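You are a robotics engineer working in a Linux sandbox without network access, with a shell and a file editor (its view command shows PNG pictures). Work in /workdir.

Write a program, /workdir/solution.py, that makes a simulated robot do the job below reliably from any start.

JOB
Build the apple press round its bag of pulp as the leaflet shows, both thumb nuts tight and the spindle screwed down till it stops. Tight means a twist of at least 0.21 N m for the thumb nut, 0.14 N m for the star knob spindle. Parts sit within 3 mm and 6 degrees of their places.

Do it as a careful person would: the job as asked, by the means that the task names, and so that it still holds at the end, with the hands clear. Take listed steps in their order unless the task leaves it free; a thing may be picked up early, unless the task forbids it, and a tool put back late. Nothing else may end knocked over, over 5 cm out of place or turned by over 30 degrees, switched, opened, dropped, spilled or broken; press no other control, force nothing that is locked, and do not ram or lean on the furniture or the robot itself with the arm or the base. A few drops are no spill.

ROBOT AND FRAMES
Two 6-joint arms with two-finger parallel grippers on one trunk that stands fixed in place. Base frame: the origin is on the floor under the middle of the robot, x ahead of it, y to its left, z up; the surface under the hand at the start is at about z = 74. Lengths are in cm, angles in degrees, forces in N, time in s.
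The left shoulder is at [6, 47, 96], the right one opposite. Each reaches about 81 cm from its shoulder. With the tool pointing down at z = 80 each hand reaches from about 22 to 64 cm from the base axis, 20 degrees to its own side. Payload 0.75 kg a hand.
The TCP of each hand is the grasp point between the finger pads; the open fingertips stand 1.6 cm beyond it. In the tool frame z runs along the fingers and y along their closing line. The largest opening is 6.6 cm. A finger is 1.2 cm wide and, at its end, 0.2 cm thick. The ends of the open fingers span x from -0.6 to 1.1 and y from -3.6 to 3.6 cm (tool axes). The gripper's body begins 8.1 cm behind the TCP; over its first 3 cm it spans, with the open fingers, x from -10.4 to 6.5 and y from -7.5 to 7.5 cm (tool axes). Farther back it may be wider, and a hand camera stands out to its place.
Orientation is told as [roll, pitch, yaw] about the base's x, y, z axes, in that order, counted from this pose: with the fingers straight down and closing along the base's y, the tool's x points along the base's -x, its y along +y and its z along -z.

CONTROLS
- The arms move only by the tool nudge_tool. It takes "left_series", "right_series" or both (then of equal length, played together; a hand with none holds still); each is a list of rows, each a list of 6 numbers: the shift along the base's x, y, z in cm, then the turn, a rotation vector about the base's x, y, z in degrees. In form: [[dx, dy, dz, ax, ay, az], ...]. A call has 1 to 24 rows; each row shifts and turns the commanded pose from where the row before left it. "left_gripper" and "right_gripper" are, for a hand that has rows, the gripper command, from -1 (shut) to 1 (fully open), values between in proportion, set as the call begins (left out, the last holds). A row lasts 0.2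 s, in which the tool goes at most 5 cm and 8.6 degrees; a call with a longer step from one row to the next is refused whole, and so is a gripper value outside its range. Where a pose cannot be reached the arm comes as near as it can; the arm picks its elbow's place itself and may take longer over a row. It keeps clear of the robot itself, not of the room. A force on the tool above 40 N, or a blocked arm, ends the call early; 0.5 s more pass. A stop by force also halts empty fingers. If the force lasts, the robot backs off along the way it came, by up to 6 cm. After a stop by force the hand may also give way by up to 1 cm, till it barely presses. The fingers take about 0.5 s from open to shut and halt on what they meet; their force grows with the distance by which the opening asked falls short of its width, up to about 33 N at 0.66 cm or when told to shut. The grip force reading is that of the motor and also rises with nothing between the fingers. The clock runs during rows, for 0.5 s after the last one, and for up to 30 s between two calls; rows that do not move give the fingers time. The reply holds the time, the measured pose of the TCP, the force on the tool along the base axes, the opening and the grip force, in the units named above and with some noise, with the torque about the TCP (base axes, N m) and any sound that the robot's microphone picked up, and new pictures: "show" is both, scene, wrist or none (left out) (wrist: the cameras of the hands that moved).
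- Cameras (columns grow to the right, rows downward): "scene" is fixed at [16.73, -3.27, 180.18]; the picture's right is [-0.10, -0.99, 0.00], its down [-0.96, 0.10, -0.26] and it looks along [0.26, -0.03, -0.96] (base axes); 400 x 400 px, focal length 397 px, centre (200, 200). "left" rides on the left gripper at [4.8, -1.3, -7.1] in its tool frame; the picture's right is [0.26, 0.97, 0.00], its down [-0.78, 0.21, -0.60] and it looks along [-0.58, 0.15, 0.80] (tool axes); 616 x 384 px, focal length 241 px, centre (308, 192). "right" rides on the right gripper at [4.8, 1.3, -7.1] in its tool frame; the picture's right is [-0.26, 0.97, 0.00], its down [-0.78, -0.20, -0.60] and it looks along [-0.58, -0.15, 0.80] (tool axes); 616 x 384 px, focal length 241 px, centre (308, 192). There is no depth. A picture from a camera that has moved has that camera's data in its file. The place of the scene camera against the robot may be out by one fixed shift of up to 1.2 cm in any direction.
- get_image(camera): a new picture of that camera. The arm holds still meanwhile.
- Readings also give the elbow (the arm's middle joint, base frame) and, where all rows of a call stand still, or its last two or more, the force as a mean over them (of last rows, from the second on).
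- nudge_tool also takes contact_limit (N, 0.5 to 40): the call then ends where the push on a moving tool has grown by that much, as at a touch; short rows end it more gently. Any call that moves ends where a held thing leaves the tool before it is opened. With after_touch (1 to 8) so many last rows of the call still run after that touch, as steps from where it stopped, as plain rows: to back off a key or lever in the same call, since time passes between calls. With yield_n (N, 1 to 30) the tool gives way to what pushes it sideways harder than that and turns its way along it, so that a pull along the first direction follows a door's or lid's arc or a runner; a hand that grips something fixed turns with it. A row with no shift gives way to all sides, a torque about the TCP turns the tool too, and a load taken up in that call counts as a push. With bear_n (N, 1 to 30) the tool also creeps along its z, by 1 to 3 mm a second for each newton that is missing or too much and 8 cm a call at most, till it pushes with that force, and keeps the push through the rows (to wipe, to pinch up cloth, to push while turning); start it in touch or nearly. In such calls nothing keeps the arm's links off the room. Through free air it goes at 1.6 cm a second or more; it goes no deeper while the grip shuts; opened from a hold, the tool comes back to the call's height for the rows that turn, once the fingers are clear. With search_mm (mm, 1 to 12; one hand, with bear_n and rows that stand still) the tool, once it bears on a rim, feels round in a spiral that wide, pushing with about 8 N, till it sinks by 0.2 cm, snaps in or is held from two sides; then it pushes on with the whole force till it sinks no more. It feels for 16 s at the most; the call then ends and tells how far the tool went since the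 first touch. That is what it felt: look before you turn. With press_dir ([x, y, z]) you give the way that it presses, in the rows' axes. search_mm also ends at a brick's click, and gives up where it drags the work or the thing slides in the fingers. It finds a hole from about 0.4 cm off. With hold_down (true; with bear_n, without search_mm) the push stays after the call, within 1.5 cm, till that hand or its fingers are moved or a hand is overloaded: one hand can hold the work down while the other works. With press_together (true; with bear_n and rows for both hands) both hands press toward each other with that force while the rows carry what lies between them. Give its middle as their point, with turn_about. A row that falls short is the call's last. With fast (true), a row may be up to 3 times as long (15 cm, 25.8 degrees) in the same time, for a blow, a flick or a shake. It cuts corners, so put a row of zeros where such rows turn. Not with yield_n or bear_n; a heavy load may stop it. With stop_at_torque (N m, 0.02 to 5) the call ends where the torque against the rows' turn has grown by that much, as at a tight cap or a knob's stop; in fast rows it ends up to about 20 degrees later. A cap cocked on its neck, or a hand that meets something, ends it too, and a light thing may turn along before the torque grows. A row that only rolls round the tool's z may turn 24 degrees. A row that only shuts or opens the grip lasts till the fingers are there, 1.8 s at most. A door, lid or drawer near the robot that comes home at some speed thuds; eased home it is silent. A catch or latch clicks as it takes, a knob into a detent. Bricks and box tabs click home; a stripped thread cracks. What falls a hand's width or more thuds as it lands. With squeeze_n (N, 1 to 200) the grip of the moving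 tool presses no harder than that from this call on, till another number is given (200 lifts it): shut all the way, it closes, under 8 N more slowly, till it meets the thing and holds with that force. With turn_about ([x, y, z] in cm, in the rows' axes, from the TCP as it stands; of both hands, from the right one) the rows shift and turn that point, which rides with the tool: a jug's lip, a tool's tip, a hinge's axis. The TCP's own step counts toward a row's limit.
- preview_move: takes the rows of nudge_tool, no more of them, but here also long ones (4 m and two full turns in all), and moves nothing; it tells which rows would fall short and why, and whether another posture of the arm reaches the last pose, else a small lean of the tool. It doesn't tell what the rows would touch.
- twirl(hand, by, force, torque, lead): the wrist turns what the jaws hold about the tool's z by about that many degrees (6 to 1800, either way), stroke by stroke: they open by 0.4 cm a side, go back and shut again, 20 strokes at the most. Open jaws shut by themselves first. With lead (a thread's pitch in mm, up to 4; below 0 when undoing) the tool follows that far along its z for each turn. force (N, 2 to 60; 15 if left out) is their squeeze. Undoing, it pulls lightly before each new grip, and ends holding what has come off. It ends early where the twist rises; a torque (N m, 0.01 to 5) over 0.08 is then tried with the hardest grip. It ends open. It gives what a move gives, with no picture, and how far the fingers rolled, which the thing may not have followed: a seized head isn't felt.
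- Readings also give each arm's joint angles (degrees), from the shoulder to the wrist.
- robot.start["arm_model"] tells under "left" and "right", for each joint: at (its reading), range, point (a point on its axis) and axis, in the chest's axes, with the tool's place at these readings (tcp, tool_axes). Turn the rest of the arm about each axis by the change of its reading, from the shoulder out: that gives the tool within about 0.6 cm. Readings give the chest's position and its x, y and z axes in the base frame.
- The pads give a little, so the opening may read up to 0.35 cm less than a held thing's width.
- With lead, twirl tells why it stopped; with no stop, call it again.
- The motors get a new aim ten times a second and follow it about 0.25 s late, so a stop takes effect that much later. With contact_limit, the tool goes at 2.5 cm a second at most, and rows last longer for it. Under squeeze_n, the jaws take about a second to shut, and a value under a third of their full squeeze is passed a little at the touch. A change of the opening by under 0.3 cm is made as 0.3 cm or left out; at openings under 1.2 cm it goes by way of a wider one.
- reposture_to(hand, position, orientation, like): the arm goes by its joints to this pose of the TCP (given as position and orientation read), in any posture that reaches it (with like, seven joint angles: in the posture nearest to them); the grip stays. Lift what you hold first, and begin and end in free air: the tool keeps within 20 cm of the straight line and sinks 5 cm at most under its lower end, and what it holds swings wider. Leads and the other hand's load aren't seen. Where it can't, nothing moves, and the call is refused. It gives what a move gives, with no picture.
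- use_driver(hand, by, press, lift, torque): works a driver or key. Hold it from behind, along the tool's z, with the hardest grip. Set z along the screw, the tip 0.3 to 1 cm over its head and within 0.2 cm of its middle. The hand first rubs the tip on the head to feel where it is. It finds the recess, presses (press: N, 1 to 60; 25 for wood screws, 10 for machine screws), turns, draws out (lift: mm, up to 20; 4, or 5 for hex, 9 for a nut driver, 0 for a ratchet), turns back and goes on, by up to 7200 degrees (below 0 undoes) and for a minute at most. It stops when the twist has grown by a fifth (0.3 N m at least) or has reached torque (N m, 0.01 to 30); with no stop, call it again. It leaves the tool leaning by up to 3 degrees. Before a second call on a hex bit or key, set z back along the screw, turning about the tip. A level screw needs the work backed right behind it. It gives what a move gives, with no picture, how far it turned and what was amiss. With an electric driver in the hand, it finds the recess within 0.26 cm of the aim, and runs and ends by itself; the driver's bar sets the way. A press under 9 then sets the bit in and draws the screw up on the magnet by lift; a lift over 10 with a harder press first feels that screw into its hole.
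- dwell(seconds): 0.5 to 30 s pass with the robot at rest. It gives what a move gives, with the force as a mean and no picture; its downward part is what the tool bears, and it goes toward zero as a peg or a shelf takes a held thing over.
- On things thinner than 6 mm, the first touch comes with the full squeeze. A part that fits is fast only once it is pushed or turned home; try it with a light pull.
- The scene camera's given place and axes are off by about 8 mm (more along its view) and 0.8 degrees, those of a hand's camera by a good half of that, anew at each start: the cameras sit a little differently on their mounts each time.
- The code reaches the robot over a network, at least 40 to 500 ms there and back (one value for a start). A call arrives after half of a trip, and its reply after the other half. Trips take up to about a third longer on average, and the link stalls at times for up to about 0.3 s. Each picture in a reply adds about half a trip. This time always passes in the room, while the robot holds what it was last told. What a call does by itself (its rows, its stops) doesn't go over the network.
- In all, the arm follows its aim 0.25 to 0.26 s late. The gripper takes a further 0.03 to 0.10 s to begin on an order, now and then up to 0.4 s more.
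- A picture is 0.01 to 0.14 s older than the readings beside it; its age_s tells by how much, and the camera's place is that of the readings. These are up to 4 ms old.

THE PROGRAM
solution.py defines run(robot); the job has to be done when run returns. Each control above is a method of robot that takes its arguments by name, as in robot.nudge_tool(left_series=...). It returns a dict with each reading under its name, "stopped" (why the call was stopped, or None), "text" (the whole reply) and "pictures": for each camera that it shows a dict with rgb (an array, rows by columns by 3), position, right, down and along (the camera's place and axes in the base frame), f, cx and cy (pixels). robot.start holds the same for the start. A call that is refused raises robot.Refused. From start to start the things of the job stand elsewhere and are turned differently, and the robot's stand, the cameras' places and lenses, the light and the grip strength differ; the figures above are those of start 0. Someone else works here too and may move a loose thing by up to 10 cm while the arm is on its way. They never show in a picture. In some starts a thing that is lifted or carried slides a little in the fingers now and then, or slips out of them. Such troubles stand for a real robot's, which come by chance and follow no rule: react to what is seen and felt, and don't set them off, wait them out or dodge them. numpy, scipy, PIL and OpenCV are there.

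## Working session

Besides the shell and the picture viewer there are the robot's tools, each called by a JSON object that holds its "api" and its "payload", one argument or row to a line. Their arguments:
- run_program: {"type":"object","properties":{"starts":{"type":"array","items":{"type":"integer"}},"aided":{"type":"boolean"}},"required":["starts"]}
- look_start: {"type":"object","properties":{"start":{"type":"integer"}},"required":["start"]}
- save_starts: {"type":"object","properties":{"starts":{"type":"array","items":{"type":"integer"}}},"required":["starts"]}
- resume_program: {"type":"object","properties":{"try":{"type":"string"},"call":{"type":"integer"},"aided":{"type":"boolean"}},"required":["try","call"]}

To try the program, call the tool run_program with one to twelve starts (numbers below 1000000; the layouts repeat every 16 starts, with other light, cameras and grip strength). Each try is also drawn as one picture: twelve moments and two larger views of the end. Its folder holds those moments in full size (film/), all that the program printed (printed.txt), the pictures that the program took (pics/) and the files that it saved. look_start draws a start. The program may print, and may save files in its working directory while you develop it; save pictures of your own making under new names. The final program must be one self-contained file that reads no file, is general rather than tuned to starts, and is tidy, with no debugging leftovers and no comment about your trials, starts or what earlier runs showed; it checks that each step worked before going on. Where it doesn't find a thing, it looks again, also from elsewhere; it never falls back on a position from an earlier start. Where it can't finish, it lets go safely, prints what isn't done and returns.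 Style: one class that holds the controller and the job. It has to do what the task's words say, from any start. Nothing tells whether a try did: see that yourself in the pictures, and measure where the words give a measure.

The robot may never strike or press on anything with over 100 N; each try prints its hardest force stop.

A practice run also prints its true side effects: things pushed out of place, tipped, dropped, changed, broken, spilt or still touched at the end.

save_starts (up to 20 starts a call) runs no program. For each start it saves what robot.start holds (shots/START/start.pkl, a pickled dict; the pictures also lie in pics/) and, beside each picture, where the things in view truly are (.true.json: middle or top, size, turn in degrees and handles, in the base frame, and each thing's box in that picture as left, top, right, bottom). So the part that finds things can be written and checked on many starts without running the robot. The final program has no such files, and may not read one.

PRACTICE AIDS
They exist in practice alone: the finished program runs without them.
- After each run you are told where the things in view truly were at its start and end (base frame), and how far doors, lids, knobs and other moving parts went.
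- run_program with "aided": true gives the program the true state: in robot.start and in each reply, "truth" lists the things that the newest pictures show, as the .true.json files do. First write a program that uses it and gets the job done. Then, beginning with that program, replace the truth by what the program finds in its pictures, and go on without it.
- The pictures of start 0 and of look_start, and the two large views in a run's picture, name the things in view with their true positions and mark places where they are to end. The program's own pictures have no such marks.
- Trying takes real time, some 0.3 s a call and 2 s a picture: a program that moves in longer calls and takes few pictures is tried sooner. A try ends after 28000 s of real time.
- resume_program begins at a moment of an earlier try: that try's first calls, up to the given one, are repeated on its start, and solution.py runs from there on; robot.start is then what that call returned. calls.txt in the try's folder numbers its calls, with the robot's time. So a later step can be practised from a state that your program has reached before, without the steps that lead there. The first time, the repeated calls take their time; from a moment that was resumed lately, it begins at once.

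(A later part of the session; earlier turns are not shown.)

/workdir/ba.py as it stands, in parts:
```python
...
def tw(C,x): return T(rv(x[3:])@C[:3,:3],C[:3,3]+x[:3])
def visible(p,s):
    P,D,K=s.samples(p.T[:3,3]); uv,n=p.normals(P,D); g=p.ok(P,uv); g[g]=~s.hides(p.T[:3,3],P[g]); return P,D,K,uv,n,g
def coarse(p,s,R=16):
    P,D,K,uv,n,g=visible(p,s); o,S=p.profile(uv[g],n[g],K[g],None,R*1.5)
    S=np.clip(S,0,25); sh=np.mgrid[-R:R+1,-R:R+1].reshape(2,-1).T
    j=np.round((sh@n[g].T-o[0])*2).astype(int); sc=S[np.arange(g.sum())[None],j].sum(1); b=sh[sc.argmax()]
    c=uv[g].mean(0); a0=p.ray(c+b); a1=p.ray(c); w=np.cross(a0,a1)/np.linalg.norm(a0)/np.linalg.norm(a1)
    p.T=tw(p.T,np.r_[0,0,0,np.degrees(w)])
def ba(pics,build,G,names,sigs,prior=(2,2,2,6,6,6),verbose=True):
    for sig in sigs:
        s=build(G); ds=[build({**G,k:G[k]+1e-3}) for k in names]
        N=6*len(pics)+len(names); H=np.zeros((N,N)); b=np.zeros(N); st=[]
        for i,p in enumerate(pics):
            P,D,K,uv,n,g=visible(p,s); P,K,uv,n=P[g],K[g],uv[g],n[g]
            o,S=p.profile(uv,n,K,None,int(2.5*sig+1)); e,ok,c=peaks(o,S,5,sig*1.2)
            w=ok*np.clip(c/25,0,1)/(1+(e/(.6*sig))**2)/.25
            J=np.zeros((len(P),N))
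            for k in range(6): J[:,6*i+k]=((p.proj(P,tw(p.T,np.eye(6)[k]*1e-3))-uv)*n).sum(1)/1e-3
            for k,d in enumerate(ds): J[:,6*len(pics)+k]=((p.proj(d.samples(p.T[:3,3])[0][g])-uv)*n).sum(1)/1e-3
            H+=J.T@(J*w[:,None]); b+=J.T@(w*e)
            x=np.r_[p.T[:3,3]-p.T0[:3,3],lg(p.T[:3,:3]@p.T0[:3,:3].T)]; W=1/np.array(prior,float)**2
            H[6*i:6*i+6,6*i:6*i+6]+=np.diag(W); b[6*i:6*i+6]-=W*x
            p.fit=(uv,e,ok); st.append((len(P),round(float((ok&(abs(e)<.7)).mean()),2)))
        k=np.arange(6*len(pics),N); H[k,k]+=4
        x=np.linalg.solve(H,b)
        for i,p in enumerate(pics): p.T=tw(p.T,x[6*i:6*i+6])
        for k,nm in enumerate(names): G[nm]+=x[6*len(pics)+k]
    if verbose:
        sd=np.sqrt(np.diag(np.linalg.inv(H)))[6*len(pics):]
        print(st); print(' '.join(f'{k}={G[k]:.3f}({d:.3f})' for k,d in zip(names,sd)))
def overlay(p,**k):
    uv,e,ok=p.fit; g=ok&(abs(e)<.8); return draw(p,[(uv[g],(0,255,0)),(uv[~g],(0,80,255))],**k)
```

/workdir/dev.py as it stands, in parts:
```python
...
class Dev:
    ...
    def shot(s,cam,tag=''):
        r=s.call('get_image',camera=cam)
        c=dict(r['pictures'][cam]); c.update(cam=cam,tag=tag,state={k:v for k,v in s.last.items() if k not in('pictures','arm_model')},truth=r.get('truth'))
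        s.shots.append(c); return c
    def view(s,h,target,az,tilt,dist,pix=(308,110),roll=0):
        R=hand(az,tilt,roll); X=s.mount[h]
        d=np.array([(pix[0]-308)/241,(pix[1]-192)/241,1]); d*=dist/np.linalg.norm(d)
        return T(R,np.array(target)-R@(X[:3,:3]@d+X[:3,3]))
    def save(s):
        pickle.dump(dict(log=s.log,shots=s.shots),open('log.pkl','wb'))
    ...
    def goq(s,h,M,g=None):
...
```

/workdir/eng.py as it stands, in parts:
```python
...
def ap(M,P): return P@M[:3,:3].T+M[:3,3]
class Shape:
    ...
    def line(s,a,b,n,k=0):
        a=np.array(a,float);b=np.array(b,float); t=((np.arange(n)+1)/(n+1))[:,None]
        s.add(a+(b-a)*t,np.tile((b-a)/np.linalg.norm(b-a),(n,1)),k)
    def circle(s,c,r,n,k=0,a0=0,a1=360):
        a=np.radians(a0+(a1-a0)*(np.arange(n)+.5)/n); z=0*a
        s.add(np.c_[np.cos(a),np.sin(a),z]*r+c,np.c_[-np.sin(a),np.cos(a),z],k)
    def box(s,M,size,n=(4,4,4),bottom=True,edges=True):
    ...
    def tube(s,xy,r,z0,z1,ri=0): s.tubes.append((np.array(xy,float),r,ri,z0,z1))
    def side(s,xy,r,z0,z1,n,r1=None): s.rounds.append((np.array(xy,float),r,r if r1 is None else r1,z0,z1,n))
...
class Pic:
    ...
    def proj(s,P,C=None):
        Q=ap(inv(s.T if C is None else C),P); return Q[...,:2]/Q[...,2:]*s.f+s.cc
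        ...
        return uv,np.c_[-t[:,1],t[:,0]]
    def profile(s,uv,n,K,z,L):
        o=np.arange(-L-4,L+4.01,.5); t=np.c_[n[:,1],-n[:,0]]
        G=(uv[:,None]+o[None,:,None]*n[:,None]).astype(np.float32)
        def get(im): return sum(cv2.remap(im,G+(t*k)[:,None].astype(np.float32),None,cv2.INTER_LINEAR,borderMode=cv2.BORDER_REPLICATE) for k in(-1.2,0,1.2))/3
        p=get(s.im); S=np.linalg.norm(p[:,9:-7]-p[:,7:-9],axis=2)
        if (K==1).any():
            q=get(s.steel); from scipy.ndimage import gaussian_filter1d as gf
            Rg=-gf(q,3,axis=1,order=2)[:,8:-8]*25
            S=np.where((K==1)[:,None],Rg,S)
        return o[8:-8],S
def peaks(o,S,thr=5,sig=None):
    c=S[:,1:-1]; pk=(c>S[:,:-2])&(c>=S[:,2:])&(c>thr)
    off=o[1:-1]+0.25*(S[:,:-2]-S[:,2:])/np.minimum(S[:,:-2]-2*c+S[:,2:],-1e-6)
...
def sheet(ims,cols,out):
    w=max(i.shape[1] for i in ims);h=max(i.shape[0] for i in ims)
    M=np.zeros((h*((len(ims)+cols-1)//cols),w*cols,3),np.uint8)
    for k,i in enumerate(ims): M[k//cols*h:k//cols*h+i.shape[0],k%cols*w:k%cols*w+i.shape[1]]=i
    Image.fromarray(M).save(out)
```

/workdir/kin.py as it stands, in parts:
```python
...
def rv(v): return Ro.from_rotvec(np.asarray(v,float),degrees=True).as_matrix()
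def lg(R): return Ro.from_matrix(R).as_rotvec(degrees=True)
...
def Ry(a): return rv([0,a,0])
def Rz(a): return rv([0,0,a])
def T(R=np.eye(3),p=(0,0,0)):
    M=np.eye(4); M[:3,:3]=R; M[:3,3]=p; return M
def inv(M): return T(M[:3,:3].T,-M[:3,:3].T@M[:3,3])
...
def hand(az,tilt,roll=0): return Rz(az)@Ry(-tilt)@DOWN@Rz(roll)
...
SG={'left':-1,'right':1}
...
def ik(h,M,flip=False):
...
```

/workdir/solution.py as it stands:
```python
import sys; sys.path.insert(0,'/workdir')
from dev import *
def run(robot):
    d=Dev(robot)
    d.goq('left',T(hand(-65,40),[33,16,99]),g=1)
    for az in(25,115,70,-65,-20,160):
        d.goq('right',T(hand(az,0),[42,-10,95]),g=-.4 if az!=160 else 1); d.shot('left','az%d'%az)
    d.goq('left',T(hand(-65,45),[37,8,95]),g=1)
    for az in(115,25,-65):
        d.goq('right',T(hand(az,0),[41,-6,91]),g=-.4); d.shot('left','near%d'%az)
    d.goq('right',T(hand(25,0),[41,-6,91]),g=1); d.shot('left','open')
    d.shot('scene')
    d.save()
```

View /workdir/v/m.png

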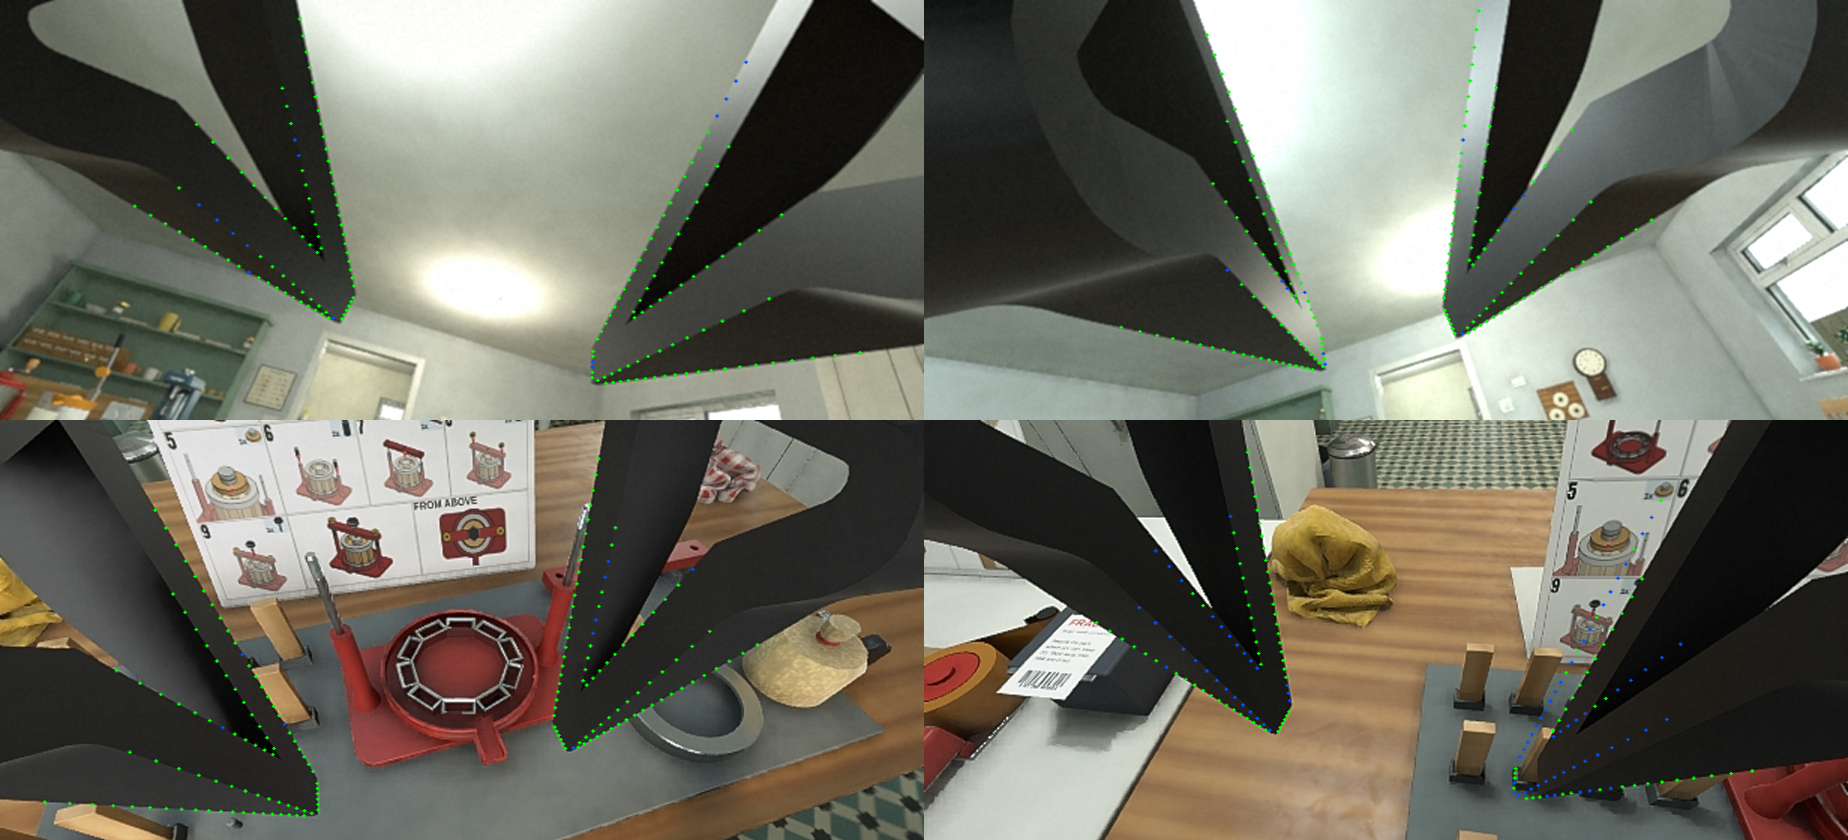

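```bash
cd /workdir; cat > exp4.py <<'E'
import sys; sys.path.insert(0,'/workdir')
from dev import *
def run(robot):
    d=Dev(robot)
    off=np.array([0,0,0]) if abs(robot.start['left_position'][0]-34.23)<.1 else np.array([5,5,0])
    B=np.array([48,-8,79])+off; rng=np.random.default_rng(0)
    park={'left':T(hand(-20,10),[32,40,102]),'right':T(hand(20,10),[32,-40,102])}
    for h in SG: d.goq(h,park[h],g=1)
    for h in SG:
        n=0
        while n<26:
            tg=B+([0,rng.uniform(0,22),0] if h=='left' else [0,rng.uniform(-6,0),0])
            M=d.view(h,tg,SG[h]*40+rng.uniform(-70,70),rng.uniform(-10,45),rng.uniform(18,32),(308,rng.uniform(50,150)))
            q=ik(h,M)
            if q is None or q[2]<28 or q[1]>65 or q[4]<20 or abs(q[3])>100 or abs(q[5])>150 or M[2,3]<97 or M[0,3]<22 or M[0,3]>52+off[0]: continue
            n+=1; d.goq(h,M); d.shot(h,'k')
            if n%6==0:
                for v in([0,0,-1],[1,0,0],[0,1,0],[0,-1,0]):
                    M=T(p=v)@M
                    if ik(h,M) is not None and ik(h,M)[2]>20: d.goq(h,M); d.shot(h,'small')
        d.goq(h,park[h])
    d.save()
E
cp exp4.py solution.py
```

```text
(no output)
```

{"api": "run_program", "payload": {
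  "starts": [0,4]
}}

```text
start 0: the program ran to its end; ended at 210 s after 172 calls; force stops 0; side effects: none; picture: runs/007_start0/film.png
truly, at the start (base frame, cm): stave middle [56.5, 26.0, 79.1], turned -90.0 degrees; stave middle [56.5, 20.2, 79.1], turned -90.0 degrees; stave middle [56.5, 14.4, 79.1], turned -90.0 degrees; stave middle [56.5, 8.6, 79.1], turned -90.0 degrees; stave middle [48.0, 26.0, 79.1], turned -90.0 degrees; stave middle [48.0, 20.2, 79.1], turned -90.0 degrees; stave middle [48.0, 14.4, 79.1], turned -90.0 degrees; stave middle [48.0, 8.6, 79.1], turned -90.0 degrees; stave middle [39.5, 26.0, 79.1], turned -90.0 degrees; stave middle [39.5, 20.2, 79.1], turned -90.0 degrees; steel hoop middle [32.5, -29.8, 75.8], turned 12.0 degrees; apple pulp bag middle [41.0, -44.1, 78.9], turned -95.0 degrees; pressing plate middle [50.5, -27.0, 76.8], turned -90.0 degrees; cross beam middle [58.5, -34.0, 76.9], turned -90.0 degrees; black sleeve middle [31.5, 12.4, 76.7], turned 36.0 degrees; black sleeve middle [27.7, -2.3, 74.8], turned -91.0 degrees
truly, at the end (base frame, cm): stave middle [56.5, 26.0, 79.1], turned -90.0 degrees; stave middle [56.5, 20.2, 79.1], turned -90.0 degrees; stave middle [56.5, 14.4, 79.1], turned -90.0 degrees; stave middle [56.5, 8.6, 79.1], turned -90.0 degrees; stave middle [48.0, 26.0, 79.1], turned -90.0 degrees; stave middle [48.0, 20.2, 79.1], turned -90.0 degrees; stave middle [48.0, 14.4, 79.1], turned -90.0 degrees; stave middle [48.0, 8.6, 79.1], turned -90.0 degrees; stave middle [39.5, 26.0, 79.1], turned -90.0 degrees; stave middle [39.5, 20.2, 79.1], turned -90.0 degrees; steel hoop middle [32.5, -29.8, 75.8], turned 12.0 degrees; apple pulp bag middle [41.0, -44.1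, 78.9], turned -95.0 degrees; pressing plate middle [50.5, -27.0, 76.8], turned -90.0 degrees; cross beam middle [58.5, -34.0, 76.9], turned -90.0 degrees; black sleeve middle [31.5, 12.4, 76.7], turned 36.0 degrees; black sleeve middle [27.7, -2.3, 74.8], turned -91.0 degrees

start 4: the program ran to its end; ended at 200 s after 172 calls; force stops 0; side effects: none; picture: runs/007_start4/film.png
truly, at the start (base frame, cm): stave middle [61.5, 31.0, 79.1], turned -90.0 degrees; stave middle [61.5, 25.2, 79.1], turned -90.0 degrees; stave middle [61.5, 19.4, 79.1], turned -90.0 degrees; stave middle [61.5, 13.6, 79.1], turned -90.0 degrees; stave middle [53.0, 31.0, 79.1], turned -90.0 degrees; stave middle [53.0, 25.2, 79.1], turned -90.0 degrees; stave middle [53.0, 19.4, 79.1], turned -90.0 degrees; stave middle [53.0, 13.6, 79.1], turned -90.0 degrees; stave middle [44.5, 31.0, 79.1], turned -90.0 degrees; stave middle [44.5, 25.2, 79.1], turned -90.0 degrees; steel hoop middle [38.7, -25.7, 75.8], turned -170.0 degrees; apple pulp bag middle [41.8, -39.4, 78.9], turned 6.0 degrees; pressing plate middle [55.5, -22.0, 76.8], turned -90.0 degrees; cross beam middle [63.5, -29.0, 76.9], turned -90.0 degrees; black sleeve middle [32.7, 4.8, 74.8], turned 89.0 degrees; black sleeve middle [36.3, 32.9, 76.7], turned -111.0 degrees
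truly, at the end (base frame, cm): stave middle [61.5, 31.0, 79.1], turned -90.0 degrees; stave middle [61.5, 25.2, 79.1], turned -90.0 degrees; stave middle [61.5, 19.4, 79.1], turned -90.0 degrees; stave middle [61.5, 13.6, 79.1], turned -90.0 degrees; stave middle [53.0, 31.0, 79.1], turned -90.0 degrees; stave middle [53.0, 25.2, 79.1], turned -90.0 degrees; stave middle [53.0, 19.4, 79.1], turned -90.0 degrees; stave middle [53.0, 13.6, 79.1], turned -90.0 degrees; stave middle [44.5, 31.0, 79.1], turned -90.0 degrees; stave middle [44.5, 25.2, 79.1], turned -90.0 degrees; steel hoop middle [38.7, -25.7, 75.8], turned -170.0 degrees; apple pulp bag middle [41.8, -39.4, 78.9], turned 6.0 degrees; pressing plate middle [55.5, -22.0, 76.8], turned -90.0 degrees; cross beam middle [63.5, -29.0, 76.9], turned -90.0 degrees; black sleeve middle [32.7, 4.8, 74.8], turned 89.0 degrees; black sleeve middle [36.3, 32.9, 76.7], turned -111.0 degrees
```

```bash
cd /workdir; python3 - <<'E'
import re
s=open('eng.py').read()
old=s[s.index("        if (K==1).any():"):s.index("        return o[8:-8],S")]
new='''        if (K==1).any():
            q=get(s.steel); from scipy.ndimage import gaussian_filter1d as gf
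            sg=np.clip(0.3*s.f/s.depth*2/2.6,2,6)
            for v in(2,3,4,5,6):
                m=(K==1)&(np.round(sg)==v)
                if m.any(): S[m]=-gf(q[m],v,axis=1,order=2)[:,8:-8]*v*v*2.5
'''
s=s.replace(old,new).replace("def profile(s,uv,n,K,z,L):","def profile(s,uv,n,K,z,L):\n        s.depth=z")
open('eng.py','w').write(s)
s=open('ba.py').read()
s=s.replace("p.profile(uv[g],n[g],K[g],None,R*1.5)","p.profile(uv[g],n[g],K[g],np.linalg.norm(P[g]-p.T[:3,3],axis=1),R*1.5)").replace("p.profile(uv,n,K,None,","p.profile(uv,n,K,np.linalg.norm(P-p.T[:3,3],axis=1),")
s=s.replace("p.fit=(uv,e,ok);","p.fit=(uv,e,ok); p.info=H[6*i:6*i+6,6*i:6*i+6].copy();")
open('ba.py','w').write(s)
E
cat > cal5.py <<'E'
from ba import *
import pickle,sys
np.set_printoptions(precision=2,suppress=True,linewidth=170)
def nominal(h):
    s=SG[h]; return T(Rz(14.8*s)@Ry(-36.64)@Rz(90),[4.8,1.265*s,-7.08])
FV=np.array([[-0.239,-0.018,1.509],[0.743,0.0,1.552],[0.089,0.193,-0.249],[1.741,0.618,-3.797],[0.942,0.579,-4.281],[-2.4,0.588,-4.574],[1.659,2.112,-2.962],[0.677,0.196,1.649],[-1.19,0.534,-3.901]])
def fingers(w,outline=False):
    s=Shape()
    for sg in(1,-1):
        W=(FV+[0,w/2,0])*[1,sg,1]
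        for a,b,n in [(0,1,6),(0,5,24),(7,6,20)]+([] if outline else [(1,3,14),(2,4,12),(2,8,12)]): s.line(W[a],W[b],n)
    return s
def mount(c,w,h):
    p=Pic(c); p.T0=nominal(h); p.T=p.T0.copy(); p.im=np.sqrt(p.im)*16
    s=fingers(w,True); P,D,K,uv,n,g=visible(p,s); P,uv,n=P[g],uv[g],n[g]
    o,S=p.profile(uv,n,K[g],None,70); S=cv2.blur(np.clip(S,0,30),(5,1))
    J=np.array([((p.proj(P,tw(p.T,np.eye(6)[k]*1e-3))-uv)*n).sum(1)/1e-3 for k in range(3)])
    X=np.mgrid[-.9:.91:.05,-.9:.91:.05,-.9:.91:.05].reshape(3,-1).T
    j=np.clip(np.round((X@J-o[0])*2).astype(int),0,len(o)-1); x=X[S[np.arange(len(P))[None],j].sum(1).argmax()]
    p.T=tw(p.T,np.r_[x,0,0,0]); s=fingers(w)
    ba([p],lambda _:s,{},[],[3,3,2,2,1.5,1,1],prior=(.4,.4,.4,.35,.35,.35),verbose=False)
    return p.T,float((p.fit[2]&(abs(p.fit[1])<.7)).mean())
def fmask(X,w):
    p=Pic(dict(rgb=np.zeros((384,616,3),np.uint8),f=240.9,cx=308,cy=192,right=X[:3,0],down=X[:3,1],along=X[:3,2],position=X[:3,3])); m=np.zeros((384,616),np.uint8)
    for sg in(1,-1):
        for piece in([[-.25,0,1.55],[.75,0,1.55],[.7,.2,1.65],[-2.6,.6,-5.2],[-2.6,2.5,-5.2],[1.8,.6,-3.8],[1.75,2.3,-3.5]],[[1.8,.6,-3.8],[1.75,2.3,-3.5],[3,.7,-4.9],[3,2.6,-4.9],[3.2,.7,-5.8],[3.2,2.6,-5.8],[-2.6,.6,-5.2],[-2.6,2.5,-5.2],[0,.6,-6],[0,2.6,-6]]):
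            uv=p.proj((np.array(piece)+[0,w/2,0])*[1,sg,1]); cv2.fillConvexPoly(m,cv2.convexHull(np.round(uv).astype(np.int32)),1)
    return cv2.dilate(m,np.ones((7,7)))>0
G,TT=pickle.load(open('cal3.pkl','rb'))
G.update(bx=48,by=-8,yaw=0,ox=0,oy=0,stw=2.35,stt=.97,stz=83.35,x0=28.5,x1=61,y0=-46,y1=29.5,hx=1.5,hy=2.9,hz=76.1,zb=74.85)
def build(g):
    s=Shape(); B=T(p=[g['bx']+g['ox'],g['by']+g['oy'],0]); O=np.array([g['ox'],g['oy'],0])
    for k in range(10):
        M=B@T(Rz(90+36*k))@T(p=[g['rc'],0,g['zr']]); a,b=g['st'],g['sw']
        for p,q,n in(((a,-b),(a,b),5),((-a,-b),(-a,b),5),((-a,b),(a,b),1),((-a,-b),(a,-b),1)):
            s.line(ap(M,np.r_[p,0]),ap(M,np.r_[q,0]),n,1)
    for sg in(-1,1):
        xy=ap(B,np.array([0,sg*g['py'],0]))[:2]
        s.side(xy,g['rp'],79,g['zp'],8); s.tube(xy,g['rp'],75,g['zp']); s.circle(np.r_[xy,g['zp']],g['rp'],12)
        s.side(xy,g['rr'],g['zp'],g['zt']-.2,8); s.tube(xy,g['rr'],75,g['zt']); s.circle(np.r_[xy,g['zt']],g['rr']*.8,8)
        s.line(ap(B,np.array([-g['px']+2,sg*g['pyy'],g['pz']])),ap(B,np.array([g['px']-2,sg*g['pyy'],g['pz']])),10)
        s.line(ap(B,np.array([sg*g['px'],-g['pyy']+2,g['pz']])),ap(B,np.array([sg*g['px'],g['pyy']-2,g['pz']])),16)
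    s.circle([*B[:2,3],g['tz']],g['tr'],50,a0=-170,a1=170); s.tube(B[:2,3],g['tr'],75,g['tz']-.6)
    s.box(T(p=[*B[:2,3],75.2]),[2*g['px'],2*g['pyy'],.6],edges=False)
    for x,y in [(x,y) for x in(56.5,48) for y in(26,20.2,14.4,8.6)]+[(39.5,26),(39.5,20.2)]:
        s.box(T(p=O+[x,y,g['stz']-3.5]),[g['stt'],g['stw'],7],(1,3,7),bottom=False)
        s.box(T(p=O+[x,y,(g['hz']+74.85)/2]),[g['hx'],g['hy'],g['hz']-74.85],(1,2,1),bottom=False)
    s.box(T(p=O+[58.5,-34,g['bz']]),[3.2,22.6,1.6],(3,20,1))
    C=[O+[g[a],g[b],g['zb']] for a,b in(('x0','y0'),('x1','y0'),('x1','y1'),('x0','y1'))]
    for k in range(4): s.line(C[k],C[k-1],(20,20,20,40)[k] if k!=0 else 20)
    s.tube(O[:2]+[50.5,-27],4.2,74.9,76.2); s.tube(O[:2]+[50.5,-27],1.9,74.9,78.7)
    return s
if __name__=='__main__':
    for s in range(16):
        d=pickle.load(open(f'shots/{s}/start.pkl','rb')); print([round(mount(d['pictures'][h],d[h+'_grip_width'],h)[1],2) for h in SG],end=' ')
    out={}
    for st,off in((0,0),(4,5)):
        L=pickle.load(open(f'runs/007_start{st}/log.pkl','rb')); G['ox']=G['oy']=off; pics=[]; s=build(G)
        for h in SG:
            sh=[c for c in L['shots'] if c['cam']==h]; Xs=[mount(c,6.6,h) for c in sh[:8]]
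            D=np.array([np.r_[X[:3,3],lg(X[:3,:3]@nominal(h)[:3,:3].T),q] for X,q in Xs]); m=np.median(D,0); print('\n',h,m,D.std(0))
            X=T(rv(m[3:6])@nominal(h)[:3,:3],m[:3]); mk=fmask(X,6.6); corr=None
            for c in sh:
                p=Pic(c,mk); p.T0=p.T0@inv(nominal(h))@X; p.X=X; best=None
                for C in([corr] if corr is not None else [])+[T(rv([a,0,b])) for a in(0,) for b in(0,-4,4)]:
                    p.T=p.T0@inv(X)@C@X; coarse(p,s,20); ba([p],lambda _:s,{},[],[4,3,3,2,2,1.5,1,1],verbose=False); q=(p.fit[2]&(abs(p.fit[1])<.7)).mean()
                    if best is None or q>best[0]: best=(q,p.T)
                    if q>.62: break
                p.T=best[1]
                if best[0]>.55: corr=X@inv(p.T0)@p.T@inv(X); pics.append(p)
                else: print('bad',round(best[0],2),end=' ')
        names='bx by rc st sw zr py rp zp rr zt tr tz px pyy pz stw stt x0 x1 y0 y1 hx hy hz zb'.split()
        if st==0:
            p=pics[0]
        ba(pics,build,G,names,[6,4,3,2,1.5,1,1,.7] if st==0 else [1,1,.7])
        out[st]=[dict(h=p.c['cam'],T=p.T,T0=p.T0,X=p.X,info=p.info,tag=p.c['tag'],state=p.c['state']) for p in pics]
        if st==0: sheet([overlay(pics[k],sc=1.5) for k in(0,20,45,60)],2,'v/m.png')
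    pickle.dump((G,out),open('cal5.pkl','wb'))
E
time python3 cal5.py | cut -c1-900
```

```text
[0.82, 0.85] [0.81, 0.87] [0.84, 0.93] [0.92, 0.77] [0.88, 0.86] [0.96, 0.94] [0.97, 0.89] [0.94, 0.97] [0.92, 0.89] [0.88, 0.91] [0.91, 0.88] [0.98, 0.9] [0.26, 0.94] [0.85, 0.86] [0.92, 0.96] [0.92, 0.92] 
 left [ 4.79 -1.18 -6.76 -0.16 -0.24  0.02  0.9 ] [0.01 0.01 0.01 0.05 0.05 0.04 0.01]
bad 0.42 
 right [ 4.51  1.24 -6.51  0.35  0.2  -0.02  0.86] [0.   0.01 0.   0.03 0.03 0.05 0.02]
bad 0.36 bad 0.41 bad 0.51 [(482, 0.82), (466, 0.8), (674, 0.87), (595, 0.84), (630, 0.79), (463, 0.83), (461, 0.84), (447, 0.83), (447, 0.82), (444, 0.83), (504, 0.88), (518, 0.83), (553, 0.77), (603, 0.79), (455, 0.86), (558, 0.84), (537, 0.86), (513, 0.85), (497, 0.87), (497, 0.85), (444, 0.8), (501, 0.89), (634, 0.81), (407, 0.86), (568, 0.84), (553, 0.85), (537, 0.83), (530, 0.86), (530, 0.85), (457, 0.81), (456, 0.87), (623, 0.83), (657, 0.79), (484, 0.85), (567, 0.83), (555, 0.82), (549, 0.83), (539, 0.85), (546, 0.84), (529, 0.8), (474, 0.86), (620, 0.8), (301, 0.77), (482, 0.77), (556, 0.7), (482, 0.76), (608, 0.75), (600, 0.75), (607, 0.75), (619, 0.76), (616, 0.77), (623, 0.75), (626, 0.76), (635, 0.74), (611, 0.72), (613, 0.72), (610, 0.72), (605, 0.73), (609, 0.74), (612, 0.78), (693, 0.73), (629, 0.8), (469, 0.8), (689, 0.75), (669, 0.77), (661, 0.77), (654, 0.76), (646, 0.
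bx=48.010(0.002) by=-8.011(0.003) rc=5.298(0.002) st=0.661(0.001) sw=1.281(0.003) zr=78.667(0.004) py=9.796(0.002) rp=0.875(0.001) zp=85.660(0.005) rr=0.372(0.001) zt=92.485(0.005) tr=7.471(0.002) tz=78.347(0.005) px=7.169(0.003) pyy=11.763(0.003) pz=75.969(0.006) stw=2.330(0.002) stt=0.955(0.002) x0=29.055(0.013) x1=61.973(0.008) y0=-46.914(0.033) y1=30.943(0.008) hx=1.714(0.005) hy=3.161(0.005) hz=76.194(0.007) zb=74.833(0.010)

 left [ 4.48 -1.26 -5.98 -0.26 -0.04  0.38  0.89] [0.   0.01 0.01 0.02 0.02 0.04 0.03]
bad 0.49 bad 0.48 
 right [ 4.71  1.37 -7.2   0.43 -0.12 -0.    0.94] [0.   0.01 0.01 0.03 0.03 0.03 0.05]
bad 0.42 bad 0.45 bad 0.43 bad 0.4 bad 0.45 bad 0.42 bad 0.52 [(554, 0.81), (508, 0.74), (452, 0.66), (655, 0.82), (610, 0.75), (609, 0.74), (603, 0.74), (613, 0.74), (615, 0.73), (547, 0.78), (466, 0.83), (534, 0.78), (589, 0.71), (529, 0.68), (560, 0.77), (548, 0.77), (535, 0.77), (512, 0.79), (521, 0.79), (500, 0.79), (521, 0.8), (424, 0.7), (627, 0.81), (489, 0.8), (596, 0.79), (576, 0.78), (567, 0.84), (560, 0.81), (559, 0.77), (433, 0.8), (539, 0.79), (428, 0.76), (461, 0.75), (607, 0.76), (622, 0.75), (620, 0.73), (621, 0.74), (626, 0.7), (627, 0.72), (457, 0.77), (474, 0.82), (460, 0.8), (519, 0.71), (574, 0.79), (604, 0.74), (624, 0.79), (687, 0.77), (630, 0.74), (678, 0.84), (675, 0.82), (673, 0.79), (671, 0.83), (669, 0.81), (638, 0.75), (338, 0.81), (609, 0.76), (402, 0.8), (431, 0.79), (430, 0.82), (423, 0.84), (416, 0.79), (406, 0.8), (382, 0.81), (654, 0.82), (598, 0.76), 
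bx=47.985(0.002) by=-8.008(0.003) rc=5.344(0.002) st=0.640(0.001) sw=1.223(0.003) zr=78.619(0.004) py=9.800(0.003) rp=0.886(0.001) zp=85.689(0.005) rr=0.378(0.001) zt=92.513(0.004) tr=7.466(0.002) tz=78.376(0.004) px=7.196(0.003) pyy=11.767(0.003) pz=76.012(0.005) stw=2.356(0.002) stt=0.973(0.002) x0=29.024(0.014) x1=61.992(0.009) y0=-46.990(0.024) y1=30.950(0.008) hx=1.723(0.005) hy=3.176(0.005) hz=76.278(0.007) zb=74.823(0.010)
real	0m30.640s
user	0m58.207s
sys	0m0.830s
```

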